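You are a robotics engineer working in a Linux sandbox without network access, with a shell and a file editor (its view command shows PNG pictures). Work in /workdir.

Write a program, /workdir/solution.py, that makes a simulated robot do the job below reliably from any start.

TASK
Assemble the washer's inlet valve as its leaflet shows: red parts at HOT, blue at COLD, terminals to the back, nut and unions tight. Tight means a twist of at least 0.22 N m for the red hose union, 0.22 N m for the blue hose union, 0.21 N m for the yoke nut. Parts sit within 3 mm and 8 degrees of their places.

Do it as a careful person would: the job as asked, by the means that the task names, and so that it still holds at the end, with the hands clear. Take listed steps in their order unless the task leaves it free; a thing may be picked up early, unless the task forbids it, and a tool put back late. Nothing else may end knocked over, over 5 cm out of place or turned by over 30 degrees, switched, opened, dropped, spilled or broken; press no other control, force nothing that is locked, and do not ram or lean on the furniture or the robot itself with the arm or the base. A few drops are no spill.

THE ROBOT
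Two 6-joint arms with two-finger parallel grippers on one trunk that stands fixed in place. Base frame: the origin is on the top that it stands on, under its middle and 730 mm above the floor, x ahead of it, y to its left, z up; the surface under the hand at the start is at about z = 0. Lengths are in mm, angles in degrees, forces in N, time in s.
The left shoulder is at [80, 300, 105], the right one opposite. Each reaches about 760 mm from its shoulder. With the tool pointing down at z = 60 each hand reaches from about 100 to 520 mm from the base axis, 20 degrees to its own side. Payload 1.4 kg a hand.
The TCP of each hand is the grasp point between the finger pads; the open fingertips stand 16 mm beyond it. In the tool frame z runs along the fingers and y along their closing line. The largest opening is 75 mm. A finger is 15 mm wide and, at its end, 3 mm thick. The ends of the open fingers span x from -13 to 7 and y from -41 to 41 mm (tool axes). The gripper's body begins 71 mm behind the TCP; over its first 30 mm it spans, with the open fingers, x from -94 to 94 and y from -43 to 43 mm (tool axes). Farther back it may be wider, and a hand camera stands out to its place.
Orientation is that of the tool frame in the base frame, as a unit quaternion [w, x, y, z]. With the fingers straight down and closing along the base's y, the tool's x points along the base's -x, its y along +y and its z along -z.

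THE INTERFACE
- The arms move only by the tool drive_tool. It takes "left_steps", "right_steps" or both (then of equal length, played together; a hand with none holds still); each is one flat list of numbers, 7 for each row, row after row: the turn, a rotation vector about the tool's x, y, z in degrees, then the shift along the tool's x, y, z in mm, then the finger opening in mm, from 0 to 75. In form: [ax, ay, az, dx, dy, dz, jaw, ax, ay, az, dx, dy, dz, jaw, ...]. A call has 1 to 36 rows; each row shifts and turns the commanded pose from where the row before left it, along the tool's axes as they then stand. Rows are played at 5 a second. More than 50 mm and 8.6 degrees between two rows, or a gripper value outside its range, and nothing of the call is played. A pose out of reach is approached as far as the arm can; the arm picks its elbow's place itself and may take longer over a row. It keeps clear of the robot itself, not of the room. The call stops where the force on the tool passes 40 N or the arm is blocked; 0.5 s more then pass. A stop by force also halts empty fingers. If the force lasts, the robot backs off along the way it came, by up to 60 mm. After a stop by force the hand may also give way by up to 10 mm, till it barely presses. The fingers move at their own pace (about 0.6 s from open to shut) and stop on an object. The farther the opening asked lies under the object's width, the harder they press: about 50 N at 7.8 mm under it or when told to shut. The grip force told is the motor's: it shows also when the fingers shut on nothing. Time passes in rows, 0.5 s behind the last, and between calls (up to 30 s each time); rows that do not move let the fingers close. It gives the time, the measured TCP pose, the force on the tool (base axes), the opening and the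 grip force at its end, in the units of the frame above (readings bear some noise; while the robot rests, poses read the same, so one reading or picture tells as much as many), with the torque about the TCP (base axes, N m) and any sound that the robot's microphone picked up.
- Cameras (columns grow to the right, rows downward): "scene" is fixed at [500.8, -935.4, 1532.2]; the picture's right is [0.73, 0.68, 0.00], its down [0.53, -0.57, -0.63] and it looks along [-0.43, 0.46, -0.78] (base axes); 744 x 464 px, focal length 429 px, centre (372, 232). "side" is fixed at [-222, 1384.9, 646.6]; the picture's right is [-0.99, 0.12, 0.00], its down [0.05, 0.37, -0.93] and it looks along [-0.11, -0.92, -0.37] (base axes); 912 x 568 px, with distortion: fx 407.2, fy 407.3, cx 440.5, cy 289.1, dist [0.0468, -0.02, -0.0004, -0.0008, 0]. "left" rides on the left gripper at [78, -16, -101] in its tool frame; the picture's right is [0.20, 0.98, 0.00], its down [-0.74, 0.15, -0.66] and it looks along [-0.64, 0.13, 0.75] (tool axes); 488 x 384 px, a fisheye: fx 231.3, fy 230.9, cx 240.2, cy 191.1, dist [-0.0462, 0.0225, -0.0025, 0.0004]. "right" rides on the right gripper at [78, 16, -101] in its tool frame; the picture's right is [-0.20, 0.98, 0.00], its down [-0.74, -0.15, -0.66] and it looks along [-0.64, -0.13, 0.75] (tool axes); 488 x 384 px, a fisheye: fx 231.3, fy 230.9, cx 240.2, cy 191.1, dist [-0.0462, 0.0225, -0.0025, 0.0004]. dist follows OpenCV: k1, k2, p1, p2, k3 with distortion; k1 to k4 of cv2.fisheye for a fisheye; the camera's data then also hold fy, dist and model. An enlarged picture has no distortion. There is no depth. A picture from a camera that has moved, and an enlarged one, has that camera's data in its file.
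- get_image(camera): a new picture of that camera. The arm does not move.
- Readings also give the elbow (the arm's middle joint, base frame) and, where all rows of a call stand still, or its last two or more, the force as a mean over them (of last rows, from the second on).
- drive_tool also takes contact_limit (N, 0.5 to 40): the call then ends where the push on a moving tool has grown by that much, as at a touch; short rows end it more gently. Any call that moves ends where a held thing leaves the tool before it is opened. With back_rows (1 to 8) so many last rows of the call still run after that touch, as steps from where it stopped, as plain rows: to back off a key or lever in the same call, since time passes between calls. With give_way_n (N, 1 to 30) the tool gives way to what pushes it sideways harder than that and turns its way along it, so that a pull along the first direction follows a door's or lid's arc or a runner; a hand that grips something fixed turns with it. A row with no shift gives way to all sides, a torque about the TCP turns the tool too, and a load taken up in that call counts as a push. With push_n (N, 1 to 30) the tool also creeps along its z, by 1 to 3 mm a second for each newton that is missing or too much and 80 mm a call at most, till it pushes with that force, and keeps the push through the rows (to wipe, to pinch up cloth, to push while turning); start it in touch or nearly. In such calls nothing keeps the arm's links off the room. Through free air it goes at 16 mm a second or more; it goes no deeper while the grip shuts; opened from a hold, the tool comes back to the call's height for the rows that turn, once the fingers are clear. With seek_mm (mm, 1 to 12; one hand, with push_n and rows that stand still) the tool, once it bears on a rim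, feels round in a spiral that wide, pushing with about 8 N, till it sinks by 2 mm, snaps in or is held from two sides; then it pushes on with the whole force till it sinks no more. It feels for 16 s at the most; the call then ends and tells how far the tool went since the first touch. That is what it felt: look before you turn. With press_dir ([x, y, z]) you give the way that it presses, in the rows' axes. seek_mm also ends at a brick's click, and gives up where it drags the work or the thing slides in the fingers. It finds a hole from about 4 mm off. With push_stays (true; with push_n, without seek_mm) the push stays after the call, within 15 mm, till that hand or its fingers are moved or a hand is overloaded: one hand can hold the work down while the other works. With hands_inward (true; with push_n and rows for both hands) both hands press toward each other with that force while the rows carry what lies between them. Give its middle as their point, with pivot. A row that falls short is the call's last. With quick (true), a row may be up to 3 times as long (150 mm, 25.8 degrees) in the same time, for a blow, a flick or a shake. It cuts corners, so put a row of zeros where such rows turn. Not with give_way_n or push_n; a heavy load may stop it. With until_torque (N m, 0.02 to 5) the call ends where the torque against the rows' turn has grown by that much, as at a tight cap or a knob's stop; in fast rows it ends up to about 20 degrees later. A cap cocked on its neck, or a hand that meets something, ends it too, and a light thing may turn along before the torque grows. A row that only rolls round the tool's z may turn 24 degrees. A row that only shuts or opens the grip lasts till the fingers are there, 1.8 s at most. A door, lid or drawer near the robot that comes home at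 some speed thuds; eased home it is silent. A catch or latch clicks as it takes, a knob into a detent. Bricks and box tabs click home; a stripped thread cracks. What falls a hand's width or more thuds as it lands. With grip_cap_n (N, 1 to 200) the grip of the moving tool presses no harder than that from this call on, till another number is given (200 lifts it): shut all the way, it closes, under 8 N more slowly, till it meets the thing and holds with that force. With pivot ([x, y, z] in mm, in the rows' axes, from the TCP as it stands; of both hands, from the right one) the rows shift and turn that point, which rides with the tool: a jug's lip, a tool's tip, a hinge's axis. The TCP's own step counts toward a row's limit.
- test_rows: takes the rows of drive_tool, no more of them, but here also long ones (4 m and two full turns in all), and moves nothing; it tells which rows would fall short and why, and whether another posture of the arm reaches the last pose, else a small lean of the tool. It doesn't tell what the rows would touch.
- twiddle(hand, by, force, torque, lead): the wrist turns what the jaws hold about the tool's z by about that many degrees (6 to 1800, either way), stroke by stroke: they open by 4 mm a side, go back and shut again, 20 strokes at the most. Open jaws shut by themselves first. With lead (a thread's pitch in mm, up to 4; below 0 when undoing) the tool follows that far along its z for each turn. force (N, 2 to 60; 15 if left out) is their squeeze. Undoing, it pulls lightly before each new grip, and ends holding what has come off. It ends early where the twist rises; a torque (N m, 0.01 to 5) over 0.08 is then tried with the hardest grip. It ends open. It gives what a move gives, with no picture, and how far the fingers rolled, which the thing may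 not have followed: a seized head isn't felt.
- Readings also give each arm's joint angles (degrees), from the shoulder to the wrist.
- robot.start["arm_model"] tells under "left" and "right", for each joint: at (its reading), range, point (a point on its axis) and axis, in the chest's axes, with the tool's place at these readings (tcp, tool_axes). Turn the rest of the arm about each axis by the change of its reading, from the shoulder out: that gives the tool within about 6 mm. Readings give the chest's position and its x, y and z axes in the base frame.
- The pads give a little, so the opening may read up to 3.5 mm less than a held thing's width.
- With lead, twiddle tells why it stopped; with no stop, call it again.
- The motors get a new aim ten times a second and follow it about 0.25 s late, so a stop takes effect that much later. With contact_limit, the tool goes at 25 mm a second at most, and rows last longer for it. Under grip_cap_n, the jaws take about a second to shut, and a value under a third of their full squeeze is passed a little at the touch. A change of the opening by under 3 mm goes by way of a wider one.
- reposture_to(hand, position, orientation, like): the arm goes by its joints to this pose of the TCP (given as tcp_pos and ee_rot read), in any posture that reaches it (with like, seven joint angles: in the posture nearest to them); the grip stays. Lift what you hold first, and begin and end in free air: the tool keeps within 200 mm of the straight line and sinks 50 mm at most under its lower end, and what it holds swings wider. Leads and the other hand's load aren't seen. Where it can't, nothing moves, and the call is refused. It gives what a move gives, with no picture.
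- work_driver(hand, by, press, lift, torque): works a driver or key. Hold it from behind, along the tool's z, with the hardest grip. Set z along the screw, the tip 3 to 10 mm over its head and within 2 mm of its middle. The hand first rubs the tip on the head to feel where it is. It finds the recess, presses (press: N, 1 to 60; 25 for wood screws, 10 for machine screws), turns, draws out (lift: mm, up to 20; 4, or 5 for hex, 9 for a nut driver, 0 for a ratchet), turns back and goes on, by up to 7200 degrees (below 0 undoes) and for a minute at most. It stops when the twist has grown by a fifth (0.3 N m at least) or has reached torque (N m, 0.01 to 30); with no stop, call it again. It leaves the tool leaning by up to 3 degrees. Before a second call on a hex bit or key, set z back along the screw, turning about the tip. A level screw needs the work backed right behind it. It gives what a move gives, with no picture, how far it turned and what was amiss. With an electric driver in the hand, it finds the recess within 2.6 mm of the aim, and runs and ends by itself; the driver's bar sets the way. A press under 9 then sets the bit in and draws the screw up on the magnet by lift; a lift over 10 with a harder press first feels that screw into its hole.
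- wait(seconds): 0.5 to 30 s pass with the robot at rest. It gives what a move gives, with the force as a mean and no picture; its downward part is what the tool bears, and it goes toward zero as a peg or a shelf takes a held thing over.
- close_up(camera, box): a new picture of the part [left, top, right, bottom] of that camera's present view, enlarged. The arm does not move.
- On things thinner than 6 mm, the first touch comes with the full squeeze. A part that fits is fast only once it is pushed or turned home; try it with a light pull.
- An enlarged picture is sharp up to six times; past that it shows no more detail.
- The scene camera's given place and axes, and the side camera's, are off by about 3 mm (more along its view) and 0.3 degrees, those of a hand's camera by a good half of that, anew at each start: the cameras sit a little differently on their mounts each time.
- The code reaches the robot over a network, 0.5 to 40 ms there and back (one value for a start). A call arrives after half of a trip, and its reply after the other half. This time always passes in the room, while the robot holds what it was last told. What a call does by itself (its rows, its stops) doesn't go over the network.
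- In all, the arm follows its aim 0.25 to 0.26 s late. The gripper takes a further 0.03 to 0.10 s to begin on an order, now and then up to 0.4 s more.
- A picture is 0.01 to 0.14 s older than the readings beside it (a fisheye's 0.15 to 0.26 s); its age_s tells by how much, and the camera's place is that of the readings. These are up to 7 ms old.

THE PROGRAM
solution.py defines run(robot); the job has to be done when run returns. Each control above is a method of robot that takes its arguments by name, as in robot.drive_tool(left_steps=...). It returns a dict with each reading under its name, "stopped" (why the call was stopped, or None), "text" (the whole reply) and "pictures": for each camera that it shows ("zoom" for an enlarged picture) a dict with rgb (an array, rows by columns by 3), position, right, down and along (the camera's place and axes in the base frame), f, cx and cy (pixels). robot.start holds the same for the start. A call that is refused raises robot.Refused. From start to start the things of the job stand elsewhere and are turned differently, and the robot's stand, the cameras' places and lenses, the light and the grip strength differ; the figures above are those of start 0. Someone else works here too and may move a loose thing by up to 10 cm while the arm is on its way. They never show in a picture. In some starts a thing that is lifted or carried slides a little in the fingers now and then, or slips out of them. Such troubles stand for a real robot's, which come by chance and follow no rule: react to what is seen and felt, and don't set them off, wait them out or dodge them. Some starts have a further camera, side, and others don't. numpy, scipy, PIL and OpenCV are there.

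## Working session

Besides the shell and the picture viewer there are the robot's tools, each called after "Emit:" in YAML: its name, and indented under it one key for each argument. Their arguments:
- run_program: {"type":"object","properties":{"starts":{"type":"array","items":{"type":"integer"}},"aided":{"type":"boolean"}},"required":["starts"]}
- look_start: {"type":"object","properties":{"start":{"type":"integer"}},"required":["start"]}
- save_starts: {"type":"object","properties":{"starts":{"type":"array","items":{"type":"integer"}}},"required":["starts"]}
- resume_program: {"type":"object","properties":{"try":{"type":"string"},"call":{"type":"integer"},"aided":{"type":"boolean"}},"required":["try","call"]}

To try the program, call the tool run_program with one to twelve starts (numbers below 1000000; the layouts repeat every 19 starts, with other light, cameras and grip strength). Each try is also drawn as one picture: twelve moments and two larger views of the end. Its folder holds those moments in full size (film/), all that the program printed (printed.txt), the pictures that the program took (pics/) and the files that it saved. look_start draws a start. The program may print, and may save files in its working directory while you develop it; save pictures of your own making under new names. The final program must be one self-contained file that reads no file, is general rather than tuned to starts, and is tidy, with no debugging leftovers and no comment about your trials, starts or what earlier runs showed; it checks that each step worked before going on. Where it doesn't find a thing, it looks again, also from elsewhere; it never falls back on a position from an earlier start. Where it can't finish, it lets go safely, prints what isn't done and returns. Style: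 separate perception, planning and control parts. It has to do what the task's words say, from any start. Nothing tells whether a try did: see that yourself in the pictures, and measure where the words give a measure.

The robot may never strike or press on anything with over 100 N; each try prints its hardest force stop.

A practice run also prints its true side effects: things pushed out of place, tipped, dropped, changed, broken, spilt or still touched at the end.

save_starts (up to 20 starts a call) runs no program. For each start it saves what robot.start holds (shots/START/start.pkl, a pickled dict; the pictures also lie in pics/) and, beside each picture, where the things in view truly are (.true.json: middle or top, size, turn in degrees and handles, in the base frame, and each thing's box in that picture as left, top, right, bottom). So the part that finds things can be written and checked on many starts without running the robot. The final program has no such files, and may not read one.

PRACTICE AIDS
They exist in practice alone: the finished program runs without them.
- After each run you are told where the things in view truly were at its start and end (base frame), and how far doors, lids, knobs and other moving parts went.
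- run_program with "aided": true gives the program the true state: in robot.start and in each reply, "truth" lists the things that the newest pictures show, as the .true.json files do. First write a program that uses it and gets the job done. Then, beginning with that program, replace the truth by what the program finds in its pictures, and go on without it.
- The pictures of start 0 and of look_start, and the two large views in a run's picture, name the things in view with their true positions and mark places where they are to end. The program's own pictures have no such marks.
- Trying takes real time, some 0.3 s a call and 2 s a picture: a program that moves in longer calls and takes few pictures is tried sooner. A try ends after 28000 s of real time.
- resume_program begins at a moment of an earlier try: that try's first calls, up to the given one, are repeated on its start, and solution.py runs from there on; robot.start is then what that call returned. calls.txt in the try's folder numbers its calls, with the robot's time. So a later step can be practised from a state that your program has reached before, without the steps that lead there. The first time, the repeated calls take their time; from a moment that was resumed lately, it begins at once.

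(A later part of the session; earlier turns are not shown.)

```bash
cd /workdir && cat src/a_geometry.py src/b_shapes.py src/c_robot_model.py
```

```text
from collections import namedtuple
from copy import copy
from functools import lru_cache

import cv2
import numpy as np
from scipy.optimize import least_squares
from scipy.spatial.transform import Rotation

# =============================================================================
# Geometry: poses are 4 x 4 matrices, singly or in stacks; units are mm and degrees
# =============================================================================

UP = np.array([0.0, 0.0, 1.0])
DOWN = np.diag([-1.0, 1.0, -1.0])


def norm(v):
    return np.linalg.norm(v, axis=-1)


def unit(v):
    v = np.asarray(v, float)
    return v / np.maximum(norm(v), 1e-12)[..., None]


def sin(degrees):
    return np.sin(np.radians(degrees))


def cos(degrees):
    return np.cos(np.radians(degrees))


def arctan(y, x):
    return np.degrees(np.arctan2(y, x))


def wrap(degrees, period=360.0):
    return (degrees + period / 2) % period - period / 2


def heading(v):
    return arctan(v[..., 1], v[..., 0])


def angle_between(a, b):
    return arctan(norm(np.cross(a, b)), np.sum(a * b, -1))


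def rotation(vector):
    angle = norm(vector)[..., None, None]
    K = np.cross(np.eye(3), unit(vector)[..., None, :])
    return np.eye(3) + sin(angle) * K + (1 - cos(angle)) * K @ K


def rotation_vector(R):
    return Rotation.from_matrix(R.reshape(-1, 3, 3)).as_rotvec(degrees=True).reshape(R.shape[:-1])


def turn(axis, degrees):
    """The rotation about 'x', 'y' or 'z'."""
    return rotation(np.multiply.outer(degrees, np.eye(3)['xyz'.index(axis)]))


def swing(a, b):
    """The smallest rotation that takes direction a to direction b."""
    return rotation(unit(np.cross(a, b) + [1e-9, 0, 0]) * angle_between(a, b)[..., None])


def pose(position=(0, 0, 0), R=np.eye(3)):
    T = np.zeros(np.broadcast_shapes(np.shape(position)[:-1], np.shape(R)[:-2]) + (4, 4))
    T[..., :3, :3], T[..., :3, 3], T[..., 3, 3] = R, position, 1
    return T


def spin(degrees):
    return pose(R=turn('z', degrees))


def rotate(R, vector):
    return (R[..., :3, :3] @ np.asarray(vector, float)[..., None])[..., 0]


def inverse(T):
    R = T[..., :3, :3].swapaxes(-1, -2)
    return pose(-rotate(R, T[..., :3, 3]), R)


def apply(T, points):
    """Points of the frame T in the outer frame; for a stack of poses, one set of points each."""
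    shift = T[:3, 3] if T.ndim == 2 else T[..., None, :3, 3]
    return np.asarray(points, float) @ T[..., :3, :3].swapaxes(-1, -2) + shift


def shifted(T, shift):
    return pose(shift) @ T


def raised(T, height):
    return shifted(T, np.multiply.outer(height, UP))


def nudged(T, step):
    """T after a step (shift, rotation vector) along the outer axes, turned about its own origin."""
    return pose(T[..., :3, 3] + step[..., :3], rotation(step[..., 3:]) @ T[..., :3, :3])


def difference(A, B):
    """The step for nudged() that takes B to A."""
    turned = A[..., :3, :3] @ B[..., :3, :3].swapaxes(-1, -2)
    return np.concatenate([A[..., :3, 3] - B[..., :3, 3], rotation_vector(turned)], -1)


def upright(T):
    """T with its z axis set to the vertical."""
    return pose(T[..., :3, 3], swing(T[..., :3, 2], UP) @ T[..., :3, :3])


def tilt(T):
    return angle_between(T[..., :3, 2], UP)


def grid(*ranges):
    return [values.ravel() for values in np.meshgrid(*ranges)]


def hand_axes(yaw, lean, cant=0.0):
    """The tool pointing down, leant towards a heading and canted about that heading."""
    return turn('z', yaw) @ turn('y', -np.asarray(lean)) @ turn('x', cant) @ DOWN


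# =============================================================================
# Models: solids, and the edges that they show from an eye
# =============================================================================

class Solid:
    """A closed mesh through rings of points, each counter-clockwise, going up on its outside."""

    def __init__(self, rings, paint=None):
        self.rings, self.paint = np.asarray(rings, float), paint
        count, n = self.rings.shape[:2]
        i, j, ends = np.arange(n), (np.arange(n) + 1) % n, np.full(n, count * n)
        faces = [(ends, j, i), (ends + 1, ends - n + i, ends - n + j)]
        for k in range(0, (count - 1) * n, n):
            faces += [(k + i, k + j, k + n + j), (k + i, k + n + j, k + n + i)]
        faces = np.hstack(faces).T
        self.vertices = np.vstack([self.rings.reshape(-1, 3), self.rings[[0, -1]].mean(1)])
        self.corners = a, b, c = self.vertices[faces.T]
        self.normals = np.cross(b - a, c - a)
        self.middle = (self.vertices.min(0) + self.vertices.max(0)) / 2
        self.radius = norm(self.vertices - self.middle).max()
        sides = np.sort(np.stack([faces, np.roll(faces, 1, 1)], -1).reshape(-1, 2))
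        order = np.lexsort(sides.T)
        self.edges, self.edge_faces = sides[order[::2]], (order // 3).reshape(-1, 2)

    def facing(self, eye):
        return np.sum(self.normals * (eye - self.corners[0]), 1) > 0

    def silhouette(self, eye):
        front = self.facing(eye)[self.edge_faces]
        return self.vertices[self.edges[front[:, 0] != front[:, 1]]]

    def hides(self, eye, points, slack):
        hidden = np.zeros(len(points), bool)
        rays, length = unit(points - eye), norm(points - eye)
        near = np.flatnonzero(np.sum((self.middle - eye) ** 2) - (rays @ (self.middle - eye)) ** 2 < self.radius ** 2)
        if len(near):
            front = self.facing(eye)
            a, b, c = self.corners[:, front] - eye
            i, j = np.nonzero((rays[near] @ np.cross([b, c, a], [a, b, c]).swapaxes(1, 2) > 0).all(0))
            normals = self.normals[front][j]
            depth = np.sum(a[j] * normals, 1) / np.sum(rays[near[i]] * normals, 1)
            hidden[near[i[depth < length[near[i]] - slack]]] = True
        return hidden

    def surface(self, spacing):
        """Points spread evenly over the surface, and their normals."""
        area = np.cumsum(norm(self.normals)) / 2
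        index = np.arange(int(area[-1] / spacing ** 2) + 1) + 0.5
        face = np.searchsorted(area, index / len(index) * area[-1])
        u, v = np.sqrt(index * 0.7549 % 1)[:, None], (index * 0.5698 % 1)[:, None]
        a, b, c = self.corners[:, face]
        return a + u * (b - a) + u * v * (c - b), unit(self.normals[face])


def circle(radius, z, x=0.0, y=0.0, lobes=0.0):
    a = np.arange(0, 360, 10)
    radius = 1.0025 * radius + lobes * cos(6 * a)
    return np.column_stack([x + radius * cos(a), y + radius * sin(a), np.full(len(a), float(z))])


def rounded(half_x, half_y, corner, z, x=0.0, y=0.0):
    points = [(sx * (half_x - corner) + corner * cos(a), sy * (half_y - corner) + corner * sin(a), 0.0)
              for k, (sx, sy) in enumerate([(1, 1), (-1, 1), (-1, -1), (1, -1)])
              for a in 90 * k + np.linspace(0, 90, 6 if corner else 1)]
    return np.array(points) + [x, y, z]


def lathe(profile, paint=None, x=0.0, y=0.0):
    return Solid([circle(r, z, x, y) for r, z in profile], paint)


def box(xs, ys, zs, paint=None, corner=0.0):
    return Solid([rounded(np.ptp(xs) / 2, np.ptp(ys) / 2, corner, z, np.mean(xs), np.mean(ys)) for z in zs], paint)


def rod(start, end, radius):
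    T = pose(start, swing(UP, end - start))
    return Solid([apply(T, circle(radius, z)[::4]) for z in (-radius, norm(end - start) + radius)])


class Shape:
    """Solids, and closed lines on them that show as edges wherever they can be seen."""

    def __init__(self, solids, lines=()):
        self.solids, self.lines = solids, lines
        self.vertices = np.vstack([solid.vertices for solid in solids])
        self.middle = (self.vertices.min(0) + self.vertices.max(0)) / 2
        self.radius = norm(self.vertices - self.middle).max()

    def hides(self, eye, points, slack=0.8):
        return np.any([solid.hides(eye, points, slack) for solid in self.solids], 0)

    def edges(self, eye, spacing):
        """Points on the edges seen from the eye, their tangents, and the length each stands for."""
        segments = np.concatenate([solid.silhouette(eye) for solid in self.solids]
                                  + [np.stack([line, np.roll(line, -1, 0)], 1) for line in self.lines])
        _, first = np.unique(np.round(segments.sum(1) @ [1.0, 0.713, 0.377], 3), return_index=True)
        start, span = segments[first, 0], segments[first, 1] - segments[first, 0]
        length = norm(span)
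        count = np.maximum(np.round(length / spacing), 1).astype(int)
        owner = np.repeat(np.arange(len(start)), count)
        share = (np.arange(len(owner)) - np.repeat(np.cumsum(count) - count, count) + 0.5) / count[owner]
        points = start[owner] + share[:, None] * span[owner]
        seen = ~self.hides(eye, points) & (length[owner] > 1e-3)
        return points[seen], unit(span[owner][seen]), (length / count)[owner][seen]

    def cloud(self, spacing):
        return np.vstack([solid.surface(spacing)[0] for solid in self.solids])


def combined(placed):
    """One shape out of several (shape, pose) pairs."""
    return Shape([Solid(apply(T, solid.rings)) for shape, T in placed for solid in shape.solids],
                 [apply(T, line) for shape, T in placed for line in shape.lines])


# =============================================================================
# Models: the robot
# =============================================================================

SIDES = {'left': 1, 'right': -1}
SHOULDER_OUT, SHOULDER_Z, ELBOW_ZERO = 20.0, 105.0, 13.75
LINKS = np.array([264.0, 252.25, 74.0])
WRIST_TO_TCP = np.array([44.0, 0.0, 166.3])
JOINT_LIMITS = np.array([[-148, 148], [-88, 118], [28, 175], [-88, 88], [-88, 88], [-118, 118]])
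WIDE_OPEN = 75.0

# Cross-sections of a finger in the tool frame: z, its span in x, its span beyond half the opening.
FINGER = [(-48.0, (-70.8, 7.2), (3.0, 22.6)), (-38.4, (-53.3, 7.2), (2.5, 18.6)),
          (-11.4, (-28.5, 7.0), (0.66, 7.5)), (15.6, (-5.2, 6.8), (-0.06, 2.83))]
FINGERTIP, FINGERTIP_HALF_WIDTH = np.array([0.8, 0.0, 15.6]), 6.0
PALM = Shape([box((-76, -14), (-58, 58), (-72, -48)), box((-94, -2), (-46, 46), (-200, -68))])
CAMERAS = {side: Shape([box((56, 100), (-22 - 16 * side, 22 - 16 * side), (-125, -79)), box((0, 70), (-20, 20), (-150, -105))])
           for side in SIDES.values()}
STAND = Shape([lathe([(56, 0), (56, 250)])]
              + [solid for y in (300, -300) for solid in (box((24, 96), (y - 100, y + 100), (0, 4)),
                                                          lathe([(42, 0), (42, 60), (56, 60), (56, 150)], x=60, y=y))])


def arm_base(side):
    return np.array([60.0, 300.0 * side, 0.0])


def link_slopes(q):
    return np.cumsum(q[..., 1:4], -1) - [0, ELBOW_ZERO, 0]


def joint_points(side, q):
    """The shoulder, the elbow, the end of the forearm and the middle of the wrist."""
    slopes = link_slopes(q)
    links = np.stack([LINKS * sin(slopes), 0 * slopes, LINKS * cos(slopes)], -1)
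    points = np.cumsum(np.insert(links, 0, [SHOULDER_OUT, 0, SHOULDER_Z], -2), -2)
    return apply(pose(arm_base(side), turn('z', q[..., 0])), points)


def forward(side, q):
    R = turn('z', q[..., 0]) @ turn('y', link_slopes(q)[..., 2]) @ turn('x', q[..., 4]) @ turn('z', q[..., 5])
    return pose(joint_points(side, q)[..., 3, :] + R @ WRIST_TO_TCP, R)


def joints(side, T):
    """The joint angles for a tool pose; out of reach, the elbow comes out past its limit."""
    wrist = T[..., :3, 3] - rotate(T, WRIST_TO_TCP) - arm_base(side)
    swivel = heading(wrist)
    R = turn('z', -swivel) @ T[..., :3, :3]
    slope = arctan(R[..., 0, 2], R[..., 2, 2]) % 360
    out = norm(wrist[..., :2]) - SHOULDER_OUT - LINKS[2] * sin(slope)
    up = wrist[..., 2] - SHOULDER_Z - LINKS[2] * cos(slope)
    upper, fore = LINKS[:2]
    bend = np.degrees(np.arccos(np.clip((out ** 2 + up ** 2 - upper ** 2 - fore ** 2) / (2 * upper * fore), -1, 1)))
    shoulder = arctan(out, up) - arctan(fore * sin(bend), upper + fore * cos(bend))
    return np.stack([swivel, shoulder, bend + ELBOW_ZERO, slope - shoulder - bend - ELBOW_ZERO,
                     arctan(-R[..., 1, 2], norm(R[..., 1, :2])), arctan(R[..., 1, 0], R[..., 1, 1])], -1)


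def joint_room(q):
    """How far the joints are from the nearest limit."""
    return np.minimum(q - JOINT_LIMITS[:, 0], JOINT_LIMITS[:, 1] - q).min(-1)


def weight_torques(q):
    """Roughly what the arm's own weight puts on each joint, in N m."""
    slopes = link_slopes(q)
    levers = LINKS * sin(slopes) / 1000
    wrist = 10 * (levers[..., 2] + 0.056 * sin(slopes[..., 2]) * cos(q[..., 4]))
    elbow = wrist + 18 * levers[..., 1]
    sideways = 0.56 * cos(slopes[..., 2]) * sin(q[..., 4])
    return np.stack([0 * wrist, elbow + 28 * levers[..., 0], elbow, wrist, sideways, 0 * wrist], -1)


def links(side, q):
    points = joint_points(side, q)
    return Shape([rod(a, b, 40) for a, b in zip(points, points[1:])])


def fingers(opening, margin=0.0):
    return Shape([Solid([rounded(np.ptp(xs) / 2 + margin, np.ptp(ys) / 2 + margin, 0, z + margin,
                                 np.mean(xs), side * (opening / 2 + np.mean(ys))) for z, xs, ys in FINGER])
                  for side in (1, -1)])
```

```bash
cd /workdir && cat src/d_catalogue.py
```

```text
# =============================================================================
# Models: the valve on its board, the parts, and the steps of the leaflet
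# =============================================================================

# The valve's frame lies in the middle of its top face: x to the back, y towards HOT.
VALVE_TOP, BOARD_TOP = 47.0, 12.0
SOCKET_X, SOCKET_Y, INLET_X, INLET_Y, INLET_TOP, STUD_TOP = 30.0, 40.0, -30.0, 45.0, 22.66, 60.7
HOT, COLD = 1, -1

VALVE = Shape(
    [box((-56, 56), (-77.9, 77.9), (-25.4, 0.1), corner=9.9), box((-74.2, 74.2), (-114.4, 114.4), (-27.45, -26.85)),
     lathe([(6.85, 0), (6.85, 37.6), (2.9, 37.6), (2.9, STUD_TOP)], x=SOCKET_X)]
    + [lathe([(12.37, 0.87), (12.37, 10.4), (13.19, 11.4), (13.19, 21.55), (12.07, INLET_TOP)], x=INLET_X, y=y)
       for y in (INLET_Y, -INLET_Y)],
    [line for side in (HOT, COLD) for line in (circle(13.73, 0, SOCKET_X, side * SOCKET_Y),
                                               circle(18, 0.87, INLET_X, side * INLET_Y),
                                               circle(9.65, INLET_TOP, INLET_X, side * INLET_Y))])
BOARD = Shape([box((-205, 125), (-440, 440), (-47, -35))]
              + [box((-159, -121), (y - 3.5, y + 3.5), (-35, -27)) for y in (55, 96)]
              + [lathe([(r, -35), (r, z)], x=x, y=side * y) for side in (1, -1)
                 for x, y, r, z in ((59, 250, 10.5, -27), (-37, 281, 13.5, -27), (-130, 193, 12.5, -27))])
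LEAFLET = Shape([Solid([rounded(150 - 0.3 * z, 213, 0, z - 40, 277 + 0.3 * z) for z in range(0, 300, 20)])])

# Where the fingers may take a part: a span along its axis, its width there, the headings of the
# tool and its greatest lean from the axis, and the squeeze in N.
Hold = namedtuple('Hold', 'low high width headings lean squeeze', defaults=((0,), 180, 30))


class Kind:
    """A kind of part; its frame lies in the middle of its foot. It looks alike after each period."""

    def __init__(self, name, solids, lines, holds, period=15):
        self.name, self.shape, self.period = name, Shape(solids, lines), period
        self.height, self.cloud = self.shape.vertices[:, 2].max(), self.shape.cloud(3)
        foot = self.shape.vertices[self.shape.vertices[:, 2] < 0.1]
        self.tipping = arctan(np.abs(foot[:, 1]).max(initial=4), self.cloud[:, 2].mean())
        self.holds, grips = [], []
        for hold in holds:
            yaw, lean = grid(hold.headings, [lean for lean in range(-175, 181, 5) if abs(lean) <= hold.lean])
            slack = (hold.high - hold.low) / 2 - FINGERTIP_HALF_WIDTH * np.abs(sin(lean))
            z = (hold.low + hold.high) / 2 - slack * np.clip(2 * cos(lean), -1, 1)
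            tips = rotate(turn('z', yaw), np.c_[3.5 * sin(lean), 0 * z, z])
            grips += list(pose(tips, hand_axes(yaw, lean)) @ pose(-FINGERTIP))
            self.holds += [hold] * len(z)
        self.grips = np.array(grips)


DIAPHRAGM = Kind('diaphragm',
                 [lathe([(12.92, 0), (12.92, 7.4)], 'black'),
                  lathe([(8.25, 7.4), (8.25, 14.5), (7.75, 15), (5.32, 15), (5.32, 7.4)], 'white')],
                 [circle(8.25, 7.4), circle(8.25, 14.5), circle(5.32, 15), circle(5.32, 7.4)],
                 [Hold(8.6, 15, 16.5, lean=35), Hold(1, 12, 25.8)])
PLUNGER = Kind('plunger', [lathe([(4, 0), (5, 1), (5, 27), (4, 28)], 'steel')], [circle(5, 27), circle(4, 28)],
               [Hold(14, 27, 10)])
GUIDE = Kind('plunger guide',
             [lathe([(16.3, 0), (16.3, 4.1), (11.2, 4.1), (11.2, 36.8), (10.2, 38.8), (4.8, 38.8), (4.8, 44.4), (3.8, 47)], 'yellow')],
             [circle(16.3, 4.1), circle(10.2, 38.8), circle(3.8, 47)], [Hold(18, 36, 22.4)])
YOKE = Kind('coil yoke', [box((-12.9, 12.9), (-61.7, 61.7), (3.7, 4), 'steel')],
            [circle(5.45, 4, 0, 39.8), circle(5.45, 4, 0, -39.8), circle(3.4, 4)],
            [Hold(-3, 4, 26, (90,), 50)], period=180)
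NUT = Kind('yoke nut',
           [Solid([circle(8, 0), circle(8, 6), circle(13.55, 6, lobes=0.75), circle(13.55, 15.4, lobes=0.75),
                   circle(11.9, 17.1, lobes=0.75)], 'black')],
           [circle(5.55, 17.1, lobes=0.35), circle(3.2, 17.1)], [Hold(6, 16, 25.6)], period=60)
STRAINER = Kind('strainer',
                [lathe([(7.9, 0), (7.9, 31)], 'steel')]
                + [lathe([(8.53, z), (8.53, z + 1.4)], 'white') for z in (0.5, 10, 19.5, 29)],
                [circle(7.9, z) for z in (1.9, 11.4, 20.9, 31)], [Hold(18, 30, 17)])
WASHER = Kind('hose washer', [lathe([(8.7, 0), (12.5, 0), (12.5, 3), (12, 3.5), (8.7, 3.5), (8.7, 0.01)], 'orange')],
              [circle(8.7, 3.5), circle(8.7, 0.02)], [Hold(0.3, 3.5, 25, lean=20, squeeze=3)])
COILS, UNIONS = {}, {}
for _side, _colour in ((HOT, 'red'), (COLD, 'blue')):
    COILS[_side] = Kind(f'{_colour} coil',
                        [Solid([rounded(19 - d, 19 - d, 5 - d, z) for d, z in ((0.5, 0), (0, 0.5), (0, 33.2), (0.5, 33.7))], _colour),
                         box((19, 25.4), (-10.1, 10.1), (14, 26), 'black'), box((25.4, 34), (-8.5, 8.5), (19.5, 20.5))],
                        [circle(11.9, 33.7), rounded(18.8, 18.8, 5, 33.6)], [Hold(18, 30, 38, (0, 180))], period=360)
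    UNIONS[_side] = Kind(f'{_colour} hose union',
                         [lathe([(18, 0), (18, 15.2), (16, 17.7)], _colour),
                          lathe([(13.75, 17.7), (13.75, 21.2), (6.1, 24.3), (7.3, 26.3), (7.3, 39), (6, 45.5)], 'brass')],
                         [circle(13.75, 21.2), circle(4.45, 45.5), circle(14.2, 0)], [Hold(3, 15, 36)])
KINDS = [DIAPHRAGM, PLUNGER, GUIDE, YOKE, NUT, STRAINER, WASHER, *COILS.values(), *UNIONS.values()]


class Step:
    """One part's place on the valve.

    entry: how far over its seat the part first meets what it goes onto; onto: the step that put that there;
    drop: how far over its seat the fingers have to let go; twist and pitch: of its thread, if it has one.
    """

    def __init__(self, name, kind, seat, entry, onto=None, drop=0.0, twist=0.0, pitch=0.0):
        self.name, self.kind, self.seat, self.entry, self.onto = name, kind, pose(seat), entry, onto
        self.drop, self.twist, self.pitch = drop, twist, pitch


def leaflet_steps():
    sockets, inlets = [], []
    for side, label in ((HOT, 'HOT'), (COLD, 'COLD')):
        x, y = SOCKET_X, side * SOCKET_Y
        diaphragm = Step(f'diaphragm at {label}', DIAPHRAGM, (x, y, -7), 7)
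        plunger = Step(f'plunger at {label}', PLUNGER, (x, y, 0.4), 7.6, diaphragm)
        guide = Step(f'plunger guide at {label}', GUIDE, (x, y, 0), 28.4, plunger)
        sockets.append([diaphragm, plunger, guide, Step(f'coil at {label}', COILS[side], (x, y, 4), 42, guide)])
        x, y = INLET_X, side * INLET_Y
        inlets.append([Step(f'strainer at {label}', STRAINER, (x, y, -9), INLET_TOP + 9, drop=16),
                       Step(f'washer at {label}', WASHER, (x, y, INLET_TOP), 0),
                       Step(f'hose union at {label}', UNIONS[side], (x, y, 10), INLET_TOP + 3.5 - 10, twist=0.22, pitch=2.2)])
    return [*(step for pair in zip(*sockets) for step in pair),
            Step('yoke', YOKE, (SOCKET_X, 0, 38), STUD_TOP - 38),
            Step('yoke nut', NUT, (SOCKET_X, 0, 42.5), STUD_TOP - 42.5, twist=0.21, pitch=1.0),
            *(step for pair in zip(*inlets) for step in pair)]


STEPS = leaflet_steps()


class Thing:
    """A part that has been found; step is the one it was fitted in, if any."""

    def __init__(self, kind, T):
        self.kind, self.pose, self.step = kind, T, None

    @property
    def middle(self):
        return apply(self.pose, self.kind.shape.middle)


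class Bench:
    """What is known to stand on the table. The board's frame is the valve's as it was first found."""

    def __init__(self, valve):
        self.valve, self.board, self.things = valve, valve, []

    def fixtures(self):
        return [(STAND, np.eye(4)), (VALVE, self.valve), (BOARD, self.board), (LEAFLET, self.board)]

    def move_valve(self, valve):
        for thing in self.things:
            if thing.step:
                thing.pose = valve @ inverse(self.valve) @ thing.pose
        self.valve = valve

    def shapes(self, without=None):
        return self.fixtures() + [(thing.kind.shape, thing.pose) for thing in self.things if thing is not without]

    def assembly(self, without=None):
        """The valve with the parts on it, in its own frame."""
        return combined([(VALVE, np.eye(4))] + [(thing.kind.shape, inverse(self.valve) @ thing.pose)
                                                for thing in self.things if thing.step and thing is not without])

    def loose(self, kind):
        return [thing for thing in self.things if thing.kind is kind and thing.step is None]

    def fitted(self, step):
        return next((thing for thing in self.things if thing.step is step), None)

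    def seat(self, step):
        return self.valve @ step.seat

    def entrance(self, step):
        """The seat, moved under the top of the part that the step's part has to pass over."""
        seat, base = self.seat(step), step.onto and self.fitted(step.onto)
        if base:
            seat[:2, 3] = apply(base.pose, [0, 0, base.kind.height])[:2]
        return seat
```

```bash
cd /workdir && cat src/e_pictures.py src/f_finding.py src/g_calibration.py
```

```text
# =============================================================================
# Perception: views, and fitting a shape to the edges in them
# =============================================================================

class Lens:
    """Projects between a camera's own frame and its pixels."""

    def __init__(self, data):
        self.f = np.array([data['f'], data.get('fy', data['f'])])
        self.fisheye = data.get('model') == 'fisheye'
        self.centre = np.array([data['cx'], data['cy']]) - (0.5 if self.fisheye else 0.2)
        self.k = np.asarray(data['dist'], float) if self.fisheye else None
        self.size = np.shape(data['rgb'])[1::-1]

    def _bent(self, theta):
        return theta * np.polyval(np.r_[self.k[::-1], 1.0], theta ** 2)

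    def project(self, points):
        xy, z = points[..., :2], points[..., 2:]
        if not self.fisheye:
            return self.centre + self.f * xy / np.maximum(z, 1e-3)
        return self.centre + self.f * unit(xy) * self._bent(np.arctan2(norm(xy)[..., None], z))

    def rays(self, pixels):
        xy = (np.asarray(pixels, float) - self.centre) / self.f
        if not self.fisheye:
            return unit(np.concatenate([xy, np.ones_like(xy[..., :1])], -1))
        theta = r = norm(xy)[..., None]
        for _ in range(8):
            theta = theta + r - self._bent(theta)
        return np.concatenate([unit(xy) * np.sin(theta), np.cos(theta)], -1)


def lab_colours(rgb):
    return cv2.cvtColor(rgb.astype(np.float32) / 255, cv2.COLOR_RGB2Lab)


def colour_gradients(lab, blur):
    """The x and y gradients of lightness and of the two colour channels."""
    smooth = np.dstack([cv2.GaussianBlur(lab[..., 0], (0, 0), blur),
                        cv2.GaussianBlur(lab[..., 1:], (0, 0), max(blur, 1.2))])
    return [cv2.Sobel(smooth, cv2.CV_32F, dx, 1 - dx, scale=0.125) for dx in (1, 0)]


def saturating(strength, half):
    return strength ** 2 / (strength ** 2 + half ** 2)


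class View:
    """A picture, where its camera stood, and the (shape, pose) pairs that may block its sight."""

    def __init__(self, data, camera, blockers):
        self.rgb, self.lens = np.asarray(data['rgb']), Lens(data)
        self.camera, self.blockers = camera, blockers
        rows, columns = np.indices(self.rgb.shape[:2])
        lit = np.hypot(columns - self.lens.centre[0], rows - self.lens.centre[1]) < 236
        self.valid = cv2.erode(np.uint8(lit | (not self.lens.fisheye)), np.ones((5, 5)), borderValue=0)
        self._gradients = {}

    @property
    def eye(self):
        return self.camera[:3, 3]

    def behind(self, blockers):
        view = copy(self)
        view.blockers = self.blockers + blockers
        return view

    def project(self, points):
        return self.lens.project(apply(inverse(self.camera), points))

    def rays(self, pixels):
        return rotate(self.camera, self.lens.rays(pixels))

    def on_level(self, pixels, z):
        rays = self.rays(pixels)
        return self.eye + rays * (z - self.eye[2]) / np.minimum(rays[..., 2:], -1e-3)

    def scale(self, point):
        """Pixels per mm at a point."""
        return self.lens.f[0] / norm(point - self.eye)

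    def shows(self, points):
        pixels = np.clip(np.round(self.project(points)), 0, np.array(self.valid.shape[::-1]) - 1).astype(int)
        seen = (self.valid[pixels[:, 1], pixels[:, 0]] > 0) & ((points - self.eye) @ self.camera[:3, 2] > 10)
        for shape, T in self.blockers:
            back = inverse(T)
            seen[seen] = ~shape.hides(apply(back, self.eye), apply(back, points[seen]))
        return seen

    def outline(self, shape, T, spacing):
        """The visible edges of a shape: points, their pixels, normals there, and lengths in pixels."""
        points, tangents, lengths = shape.edges(apply(inverse(T), self.eye), spacing)
        points, tangents = apply(T, points), rotate(T, tangents)
        seen = self.shows(points)
        pixels = self.project(points[seen])
        along = (self.project(points[seen] + 0.01 * tangents[seen]) - pixels) / 0.01
        return points[seen], pixels, unit(along) @ [[0, 1], [-1, 0]], norm(along) * lengths[seen]

    def edges_across(self, pixels, normals, reach):
        """Along each normal: where edges lie, and how clear each is, from 0 to 1."""
        blur = 0.7 if reach < 5 else 1.2
        if blur not in self._gradients:
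            self._gradients[blur] = colour_gradients(lab_colours(self.rgb), blur)
        step = np.clip(reach / 10, 0.25, 1.0)
        offsets = np.arange(-2 * reach, 2 * reach + step, step)
        x, y = np.float32(pixels.T[..., None] + offsets * normals.T[..., None])
        gx, gy = (cv2.remap(g, x, y, cv2.INTER_CUBIC) for g in self._gradients[blur])
        nx, ny = np.float32(normals.T[..., None, None])
        across = norm(gx * nx + gy * ny) * cv2.remap(self.valid, x, y, cv2.INTER_NEAREST)
        strength = np.maximum(across - norm(gy * nx - gx * ny), 0)[:, 1:-1]
        before, here, after = across[:, :-2], across[:, 1:-1], across[:, 2:]
        peak = (here > before) & (here >= after)
        places = offsets[1:-1] + peak * step * (before - after) / np.minimum(2 * (before + after - 2 * here), -1e-6)
        return places, peak * saturating(strength, 2.0)


class EdgeSearch:
    """The edges of one view that lie near a shape's outline, and how a step of the shape moves that."""

    def __init__(self, view, shape, T, reach):
        scale = view.scale(apply(T, shape.middle))
        self.reach = np.clip(reach * scale, 2.0, 24.0)
        self.points, pixels, normals, lengths = view.outline(shape, T, max(8 / scale, shape.radius / 40))
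        self.weights = np.minimum(lengths / 8, 1)
        moved = view.project(self.points[:, None] + 0.01 * np.eye(3)) - pixels[:, None]
        slopes = np.sum(moved * normals[:, None], 2) / 0.01
        self.jacobian = np.c_[slopes, np.radians(np.cross(self.points - T[:3, 3], slopes))]
        if len(pixels):
            self.places, self.clarity = view.edges_across(pixels, normals, self.reach)

    def pull(self, step, narrowing):
        """Where the edges draw each outline point after a step, how firmly, and how well it lies on one."""
        spread = max(self.reach * narrowing, 0.6)
        shares = self.clarity * np.exp(-0.5 * ((self.places - (self.jacobian @ step)[:, None]) / spread) ** 2)
        total = shares.sum(1)
        firmness = self.weights * total / (total + 0.15) / spread ** 2
        return (shares * self.places).sum(1) / (total + 1e-9), firmness, shares.max(1)


class Fit:
    """The pose at which a shape best lies on the edges in some views.

    doubt is the covariance of the guess; reaches tell how far edges are sought, pass by pass.
    score is the share of the outline that lies on edges; information is the inverse covariance.
    """

    def __init__(self, shape, guess, views, doubt, reaches=(2.0, 1.0, 0.5, 0.3), start=None):
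        self.pose, self.score = guess if start is None else start, 0.0
        self.information = prior = np.linalg.inv(doubt)
        for reach in reaches:
            searches = [EdgeSearch(view, shape, self.pose, reach) for view in views]
            searches = [search for search in searches if search.weights.sum() > 3]
            if not searches:
                self.score = 0.0
                return
            J, step = np.vstack([search.jacobian for search in searches]), np.zeros(6)
            held_back = prior @ difference(guess, self.pose)
            for narrowing in np.geomspace(1, 0.25, 7):
                targets, firmness, matches = np.hstack([search.pull(step, narrowing) for search in searches])
                self.information = (J.T * firmness) @ J + prior
                step = np.linalg.solve(self.information, (J.T * firmness) @ targets + held_back)
            self.pose = nudged(self.pose, step)
            self.score = np.average(matches, weights=np.hstack([search.weights for search in searches]))


def doubt(shift, angle, axes=np.eye(3)):
    """The covariance of a pose from its standard deviations along and about some axes."""
    basis = np.kron(np.eye(2), axes[:3, :3])
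    return basis @ np.diag(np.r_[np.broadcast_to(shift, 3), np.broadcast_to(angle, 3)] ** 2.0) @ basis.T


# =============================================================================
# Perception: finding things
# =============================================================================

def camera_mount(picture, read_tool, opening):
    """The camera's pose in the tool frame, set right by where it sees the fingers."""
    axes = Rotation.from_matrix(np.column_stack([picture[key] for key in ('right', 'down', 'along')])).as_matrix()
    told = inverse(read_tool) @ pose(picture['position'], axes)
    fit = Fit(fingers(opening), np.eye(4), [View(picture, told, [])], doubt(3, 0.1), (2.5, 1.5, 1, 0.7))
    return inverse(fit.pose) @ told if fit.score > 0.3 else told


def blobs(mask, least):
    count, _, stats, middles = cv2.connectedComponentsWithStats(np.uint8(mask))
    return middles[1:][stats[1:, cv2.CC_STAT_AREA] >= least]


def best_fit(shape, guess, views, covariance, reaches, tries, enough):
    """The best of several fits that start at different places within the doubt."""
    best, scatter = None, np.random.default_rng(0).multivariate_normal(np.zeros(6), covariance, tries)
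    for number, step in enumerate(scatter):
        fit = Fit(shape, guess, views, covariance * 4, reaches, nudged(guess, step * (number > 0)))
        best = fit if best is None or fit.score > best.score else best
        if best.score > enough:
            break
    return best


def find_valve(view):
    """Fits the valve wherever a red and a blue patch lie as far apart as the rings of its inlets."""
    r, g, b = np.moveaxis(cv2.GaussianBlur(view.rgb, (0, 0), 0.8) + 1.0, 2, 0)
    reds = view.on_level(blobs((r > 2.0 * g) & (r > 45), 15), VALVE_TOP)
    blues = view.on_level(blobs((b > 1.7 * r) & (b > 45), 15), VALVE_TOP)
    best = None
    for red in reds:
        for blue in blues[np.abs(norm(blues - red) - 2 * INLET_Y) < 25]:
            guess = pose((red + blue) / 2, turn('z', heading(red - blue) - 90)) @ pose([-INLET_X, 0, 0])
            fit = best_fit(VALVE, guess, [view], doubt((8, 8, 6), 3), (10, 6, 3, 1.5, 1), 20, 0.6)
            best = fit if best is None or fit.score > best.score else best
    return best if best is not None and best.score > 0.5 else None


# =============================================================================
# Perception: where the arms truly are, learnt from their sightings of the valve
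# =============================================================================

class Calibration:
    """The stand may lean; each arm has joint offsets, joint flex under its weight, and an offset of the tool."""

    USUAL = np.r_[np.zeros(6), 0, 0, 0, 0.5, 1.2, 0, -0.7, 0, 0, 0, 0, 0]
    SPREAD = np.r_[1, 1, 1.5, 2.5, 2.5, 2, 0.01, 0.1, 0.15, 0.5, 0.7, 0.01, 0.7, 0.7, 0.7, 0.3, 0.3, 0.3]

    def __init__(self):
        self.errors = {side: self.USUAL for side in SIDES.values()}
        self.stand, self.valve, self.sightings = np.eye(4), None, []

    def tool(self, side, q):
        """The tool's true pose at these joint readings."""
        errors = self.errors[side]
        return self.stand @ forward(side, q + errors[:6] + errors[6:12] * weight_torques(q)) @ nudged(np.eye(4), errors[12:])

    def readings(self, side, tool):
        """The joint readings at which the tool truly has this pose."""
        errors = self.errors[side]
        q = joints(side, inverse(self.stand) @ tool @ inverse(nudged(np.eye(4), errors[12:]))) - errors[:6]
        return q - errors[6:12] * weight_torques(q - errors[6:12] * weight_torques(q))

    def learn(self, side, q, fit):
        """Takes in a fit of the valve that was made with the present errors at these joint readings."""
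        covariance = 2 * np.linalg.inv(fit.information) + doubt(0.35, 0.12)
        weight = np.linalg.cholesky(np.linalg.inv(covariance)).T
        self.sightings.append((side, q, inverse(self.tool(side, q)) @ fit.pose, weight))
        sides, qs, seen, weights = map(np.array, zip(*self.sightings))

        def adopt(x):
            self.valve = pose([x[0], x[1], VALVE_TOP], turn('z', x[2]))
            self.stand = pose([0, 0, x[3]], rotation(np.r_[x[4:6], 0]))
            self.errors = dict(zip(SIDES.values(), x[6:].reshape(2, -1)))

        def residuals(x):
            adopt(x)
            out = [x[2:6] / [20, 3, 1, 1]]
            for side, errors in self.errors.items():
                mine = sides == side
                out.append((errors - self.USUAL) / self.SPREAD)
                if mine.any():
                    off = difference(self.tool(side, qs[mine]) @ seen[mine], self.valve)
                    off = (weights[mine] @ off[..., None])[..., 0]
                    out.append((off / (1 + (norm(off)[:, None] / 5) ** 2) ** 0.25).ravel())
            return np.concatenate(out)

        valve = fit.pose if self.valve is None else self.valve
        guess = np.concatenate([valve[:2, 3], [heading(valve[:3, 0]), self.stand[2, 3]],
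                                rotation_vector(self.stand[:3, :3])[:2], *self.errors.values()])
        adopt(least_squares(residuals, guess, method='lm', ftol=1e-4, x_scale=1.0).x)
```

```bash
cd /workdir && cat src/h_planning.py src/i_transfers.py
```

```text
# =============================================================================
# Planning: free space
# =============================================================================

TALLEST_LOOSE = 62.0


class Relief:
    """The height of the highest thing over each square mm of the table, widened step by step."""

    ORIGIN, SIZE = np.array([-150, -750]), np.array([1000, 1500])
    MARGINS = (0, 1, 2, 3, 5, 8, 12, 18)

    def __init__(self, things):
        heights = np.zeros(self.SIZE, np.uint8)
        slices = [apply(T, np.vstack(pair)) for shape, T in things for solid in shape.solids
                  for pair in zip(solid.rings, solid.rings[1:])]
        for points in sorted(slices, key=lambda points: points[:, 2].max()):
            outline = cv2.convexHull(np.int32(np.round((points[:, :2] - self.ORIGIN)[:, ::-1] * 16)))
            cv2.fillConvexPoly(heights, outline, int(np.clip(np.round(points[:, 2].max()), 0, 255)), shift=4)
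        self.levels = {}
        for margin in range(self.MARGINS[-1] + 1):
            if margin in self.MARGINS:
                self.levels[margin] = heights
            heights = cv2.dilate(heights, cv2.getStructuringElement((cv2.MORPH_RECT, cv2.MORPH_CROSS)[margin % 2], (3, 3)))

    def cells(self, points):
        cells = np.clip(np.round(points[..., :2] - self.ORIGIN), 0, self.SIZE - 1).astype(int)
        return cells[..., 0], cells[..., 1]

    def clearance(self, poses, cloud, headroom=np.inf):
        """The widest margin that a cloud keeps at each pose, or -1; downwards, headroom is enough."""
        points = apply(poses, cloud)
        (x, y), z = self.cells(points), points[..., 2]
        result, owner = np.full(len(poses), -1.0), np.indices(z.shape)[0]
        for margin in self.MARGINS[::-1]:
            tight = z < self.levels[margin][x, y] + min(margin, headroom)
            x, y, z, owner = x[tight], y[tight], z[tight], owner[tight]
            result[(result < 0) & (np.bincount(owner, minlength=len(poses)) == 0)] = margin
        return result


@lru_cache(maxsize=None)
def hand_clouds(side, opening):
    """Points on the fingers, and on the rest of the hand with its camera."""
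    tips = fingers(opening)
    near, far = tips.cloud(2.5), tips.cloud(6)
    return (np.vstack([tips.vertices, near[near[:, 2] > 2], far]),
            np.vstack([PALM.vertices, PALM.cloud(12), CAMERAS[side].vertices, CAMERAS[side].cloud(10)]))


def hand_clearance(relief, side, tools, opening, headroom=np.inf):
    tips, body = hand_clouds(side, round(opening))
    return np.minimum(relief.clearance(tools, tips, headroom), 1.5 * relief.clearance(tools, body) - 4)


def between(a, b, count):
    return a + np.linspace(0, 1, count + 1)[1:, None] * (b - a)


def plan_route(arm, goal, relief):
    """Joint readings to pass through on the way to a goal, over all loose parts but no higher than needed; or None."""
    best, least = None, np.inf
    ends = np.array([arm.q, goal])
    tools = arm.tool_at(ends)
    load = np.vstack([fingers(arm.jaw).vertices, arm.load_cloud()])
    lowest = apply(tools, load)[..., 2].min(1)
    for height in (0, *(TALLEST_LOOSE + np.array([8, 25, 45, 70, 100, 140]))):
        lifts = np.maximum(height - lowest, 0)
        above = np.clip(arm.readings_for(raised(tools, lifts)), JOINT_LIMITS[:, 0] + 2, JOINT_LIMITS[:, 1] - 2)
        stops = [ends[0], *above[lifts > 1], ends[1]]
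        path = arm.tool_at(np.vstack([between(a, b, int(np.abs(b - a).max() / 1.5) + 3) for a, b in zip(stops, stops[1:])]))
        room = np.minimum(hand_clearance(relief, arm.side, path, arm.jaw), relief.clearance(path, load))
        under_way = norm(path[:, None, :2, 3] - tools[:, :2, 3]).min(1) > 20
        room[under_way & ((room < 3) | (apply(path, load)[..., 2].min(1) < TALLEST_LOOSE))] = -1
        cost = norm(np.diff(path[:, :3, 3], axis=0)) @ (1 + np.maximum(18 - room[1:], 0) ** 2 / 10)
        if room.min() >= min(room[0], 0) and room[under_way].min(initial=0) >= 0 and cost < least:
            best, least = stops[1:], cost
    return best


def lookouts(arm, point, distances, rolls, leans, cants=(0,)):
    """Tool poses whose camera has a point in the free part of its picture."""
    distance, roll, lean, cant = grid(distances, rolls, leans, cants)
    R = hand_axes(heading(point - arm_base(arm.side)) + roll, lean, cant)
    sight = arm.mount[:3, 3] + np.outer(distance, unit([-0.33, 0.1 * arm.side, 0.94]))
    return pose(point - rotate(R, sight), R)


def usable(arm, tools, relief, margin=12):
    """Which tool poses are within reach and clear of everything."""
    good = (joint_room(arm.readings_for(tools)) > 3) & (tools[:, 2, 3] > TALLEST_LOOSE + 35)
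    if good.any():
        good[good] = hand_clearance(relief, arm.side, tools[good], arm.jaw) >= margin
    return good


def watch_post(arm, valve, relief):
    """A tool pose from which an arm sees the seats from its own side and leaves the valve to the other."""
    distance, bearing, rise, yaw, lean, cant = grid([300, 340, 380, 420], [50, 60], [30, 38], range(-10, 60, 10),
                                                    [0, 15, 30], [-20, 0, 20])
    eyes = apply(valve, distance[:, None] * np.c_[-cos(bearing) * cos(rise), arm.side * sin(bearing) * cos(rise), sin(rise)])
    R = hand_axes(heading(valve[:3, 0]) - arm.side * yaw, lean, cant)
    tools = pose(eyes - rotate(R, arm.mount[:3, 3]), R)
    seats = apply(valve, np.column_stack(grid([-55, 55], [-70, 0, 70], [0, 70])))
    hand = apply(inverse(valve) @ tools, np.vstack([PALM.vertices, fingers(arm.jaw).vertices]))
    apart = (arm.side * hand[..., 1]).min(1)
    good = usable(arm, tools, relief, 18) & arm.sees(tools, seats).all(1) & (apart > 175)
    cost = distance - 0.5 * np.minimum(apart, 220) + 0.3 * np.abs(cant) - bearing + rise
    return tools[np.argmin(np.where(good, cost, np.inf))] if good.any() else None


def varied(arm, tools, count):
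    """So many of the tool poses, as unlike each other in posture as can be, in the order of a short tour."""
    q = arm.readings_for(tools)
    chosen = [np.argmin(norm(q - arm.q))]
    while len(chosen) < min(count, len(q)):
        chosen.append(np.argmax(norm(q[:, None] - q[chosen]).min(1)))
    tour = [chosen.pop(0)]
    while chosen:
        tour.append(chosen.pop(np.argmin(norm(q[chosen] - q[tour[-1]]))))
    return tools[tour]


def search_points(bench, margin):
    """Points on and round the board at which parts may lie within reach."""
    x, y = grid(np.arange(-205 - margin, 126 + margin, 20.0), np.arange(-380 - margin, 381 + margin, 20.0))
    points = apply(bench.board, np.c_[x, y, np.zeros(len(x))])
    relief = Relief(bench.fixtures())
    points[:, 2] = relief.levels[0][relief.cells(points)] + 10.0
    reach = np.min([norm(points - arm_base(side)) for side in SIDES.values()], 0)
    return points[(points[:, 0] > 90) & (points[:, 2] < VALVE_TOP + 15) & (reach > 75) & (reach < 610)]


def in_plain_view(eyes, points):
    """Which points are near enough to each eye, and seen steeply enough."""
    rays = eyes[..., None, :] - points
    return (norm(rays) < 430) & (angle_between(rays, UP) < 42)


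def plan_look(arm, points, worth, relief, blockers):
    """The tool pose from which the camera sees the greatest worth of points, and that worth."""
    bearing, out, height, lean, roll = grid(range(-60, 46, 15), [120, 200, 280, 360, 440], [130, 190, 250],
                                            [-10, 10, 30], [-80, -40, 0, 40, 80])
    bearing = bearing * arm.side
    tools = pose(arm_base(arm.side) + np.c_[out * cos(bearing), out * sin(bearing), height],
                 turn('z', bearing) @ turn('y', -lean) @ turn('z', roll) @ DOWN)
    tools = tools[(np.abs(tools[:, 1, 3]) < 520) & (tools[:, 0, 3] > 130)]
    tools = tools[usable(arm, tools, relief, 18)]
    eyes, q = (tools @ arm.mount)[:, :3, 3], arm.readings_for(tools)
    seen = in_plain_view(eyes, points)
    ease = np.exp(-np.abs(q - arm.q).max(1) / 400)
    rough = np.argsort(-(seen @ worth) * ease)[:150]
    seen = seen[rough] & arm.sees(tools[rough], points)
    best, most = None, 0.0
    for k in np.argsort(-(seen @ worth) * ease[rough])[:12]:
        i = rough[k]
        view = View(arm.first_picture, tools[i] @ arm.mount, blockers + [(links(arm.side, q[i]), np.eye(4))])
        gain = worth[seen[k]] @ view.shows(points[seen[k]]) * ease[i]
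        if gain > most:
            best, most = tools[i], gain
    return best, most


# =============================================================================
# Planning: which arm takes a part how, and where to
# =============================================================================

JAW_PLAY, STROKE_PLAY = 7.0, 18.0
SPINS = np.arange(0, 360, 15)

# grip: the tool's pose in the part's frame; goal: the part's seat if final, else a pose on the board;
# stroke: how far a threaded part can be turned from there in one go.
Transfer = namedtuple('Transfer', 'arm hold grip goal final stroke', defaults=(0,))


def backed_off(tools, distance):
    """Tool poses drawn up along the planes of their finger pads."""
    closing = tools[..., :3, 1]
    return shifted(tools, distance * unit(UP - closing * closing[..., 2:]))


def efforts(arm, kind, tools, relief, lift, play=JAW_PLAY):
    """How awkward it is to hold a part at these tool poses, one row for each grip, and to rise from there."""
    lean = 180 - tilt(tools)
    good = (lean < 48) & (np.abs(tools[..., 2, 1]) < sin(30))
    room, clearance = np.zeros(good.shape), np.zeros(good.shape)
    room[good] = joint_room(arm.readings_for(np.array([tools[good], backed_off(tools[good], lift)]))).min(0)
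    for hold in set(kind.holds):
        chosen = (room > 2) & np.array([other is hold for other in kind.holds])[:, None]
        if chosen.any():
            clearance[chosen] = hand_clearance(relief, arm.side, tools[chosen], hold.width + play, headroom=-0.5)
    with np.errstate(divide='ignore'):
        return 20 / np.maximum(room - 2, 0) + 6 / np.maximum(clearance - 0.5, 0) + (lean / 20) ** 2


def seating(arm, step, seat, relief):
    """For each grip: the least effort at the seat, the part's spin there, and the stroke for a thread."""
    kind, lift = step.kind, step.entry - step.drop + 10
    spins = SPINS if step.twist else SPINS[SPINS % kind.period == 0]
    tools = raised(seat, step.drop) @ spin(spins) @ kind.grips[:, None]
    costs = efforts(arm, kind, tools, relief, lift, STROKE_PLAY if step.twist else JAW_PLAY)
    if not step.twist:
        return costs.min(1), spins[costs.argmin(1)], np.zeros(len(costs))
    strokes = np.array([60, 120, 180])
    costs = np.hstack([np.max([np.roll(costs, k, 1) for k in range(stroke // 15 + 1)], 0) + 720 / stroke for stroke in strokes])
    best = costs.argmin(1)
    return costs.min(1) - 6, spins[best % len(spins)], strokes[best // len(spins)]


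def free_spots(bench, relief, count):
    """Poses on bare board that both arms reach, with the most room around them."""
    x, y = grid(np.arange(-190, 0, 6.0), np.arange(-260, 261, 6.0))
    points = apply(bench.board, np.c_[x, y, np.full(len(x), BOARD_TOP - VALVE_TOP)])
    bare = np.uint8(relief.levels[0] == BOARD_TOP)
    room = cv2.distanceTransform(bare, cv2.DIST_L2, 3)[relief.cells(points)]
    reach = np.max([norm(points - arm_base(side)) for side in SIDES.values()], 0)
    merit, spots = np.minimum(room, 45) - 0.1 * np.maximum(reach - 400, 0), []
    for _ in range(count):
        spots.append(points[np.argmax(merit)])
        merit[norm(points - spots[-1]) < 50] = -np.inf
    return pose(np.array(spots))


def set_downs(kind, grips):
    """For each grip, the most upright pose in which the hand can put a part on a level, and its tilt."""
    lean = arctan(grips[:, 2, 0], -grips[:, 2, 2])
    tipped = np.sign(lean) * np.maximum(np.abs(lean) - 35, 0)
    poses = pose(R=rotation(grips[:, :3, 1] * -tipped[:, None]))
    return raised(poses, -apply(poses, kind.shape.vertices)[..., 2].min(1)), np.abs(tipped)


def plan_transfer(arms, bench, part, step, relief):
    """The easiest way to a part's seat, or else to a spot on the board from which there is one."""
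    kind, seat = part.kind, bench.seat(step)
    alike = SPINS[SPINS % kind.period == 0]
    picks = {arm: efforts(arm, kind, part.pose @ spin(alike) @ kind.grips[:, None], relief, 40) for arm in arms}
    seatings = {arm: seating(arm, step, seat, relief) for arm in arms}
    options = []

    def offer(arm, costs, goals, final):
        costs = costs + picks[arm].min(1)
        i = np.argmin(costs)
        picked = spin(alike[picks[arm][i].argmin()])
        options.append((costs[i], Transfer(arm, kind.holds[i], picked @ kind.grips[i], goals[i] @ inverse(picked),
                                           final, seatings[arm][2][i])))

    for arm in arms:
        offer(arm, seatings[arm][0], seat @ spin(seatings[arm][1]), True)
    if min(cost for cost, _ in options) > 10:
        poses, tipped = set_downs(kind, kind.grips)
        toppling = 4 + (tipped / kind.tipping) ** 2 * 30 + 20 * (tipped > 0.8 * kind.tipping)
        toppling[tipped > max(tilt(part.pose) - 30, 0)] = np.inf
        for spot in free_spots(bench, relief, 2):
            stands = spot @ spin(SPINS)
            onward = np.min([efforts(arm, kind, stands @ kind.grips[:, None], relief, 40) + seatings[arm][0][:, None]
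                             for arm in arms], (0, 1))
            onward = np.tile(onward.reshape(len(alike), -1).min(0), len(alike))
            for arm in arms:
                costs = efforts(arm, kind, stands @ (poses @ kind.grips)[:, None], relief, 20) + onward
                offer(arm, costs.min(1) + toppling, stands[costs.argmin(1)] @ poses, False)
    cost, transfer = min(options, key=lambda option: option[0])
    return transfer if np.isfinite(cost) else None


def plan_set_down(arm, bench, relief):
    """A tool pose that puts the part in the hand on bare board, or None."""
    grip = inverse(arm.load_pose)
    tools = (free_spots(bench, relief, 3)[:, None] @ spin(SPINS) @ set_downs(arm.load.kind, grip[None])[0] @ grip).reshape(-1, 4, 4)
    good = joint_room(arm.readings_for(np.array([tools, raised(tools, 20)]))).min(0) > 2
    good &= hand_clearance(relief, arm.side, tools, arm.opening + JAW_PLAY, headroom=-2) >= 2
    return tools[np.argmin(np.where(good, norm(arm.readings_for(tools) - arm.q), np.inf))] if good.any() else None


def roomy_opening(arm, tool, width, relief):
    """The widest of some openings round a part that leaves the fingers clear of its neighbours."""
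    for play in (28, 20, 13):
        if hand_clearance(relief, arm.side, tool[None], width + play + 6, headroom=-0.5)[0] > 0:
            return width + play
    return width + JAW_PLAY
```

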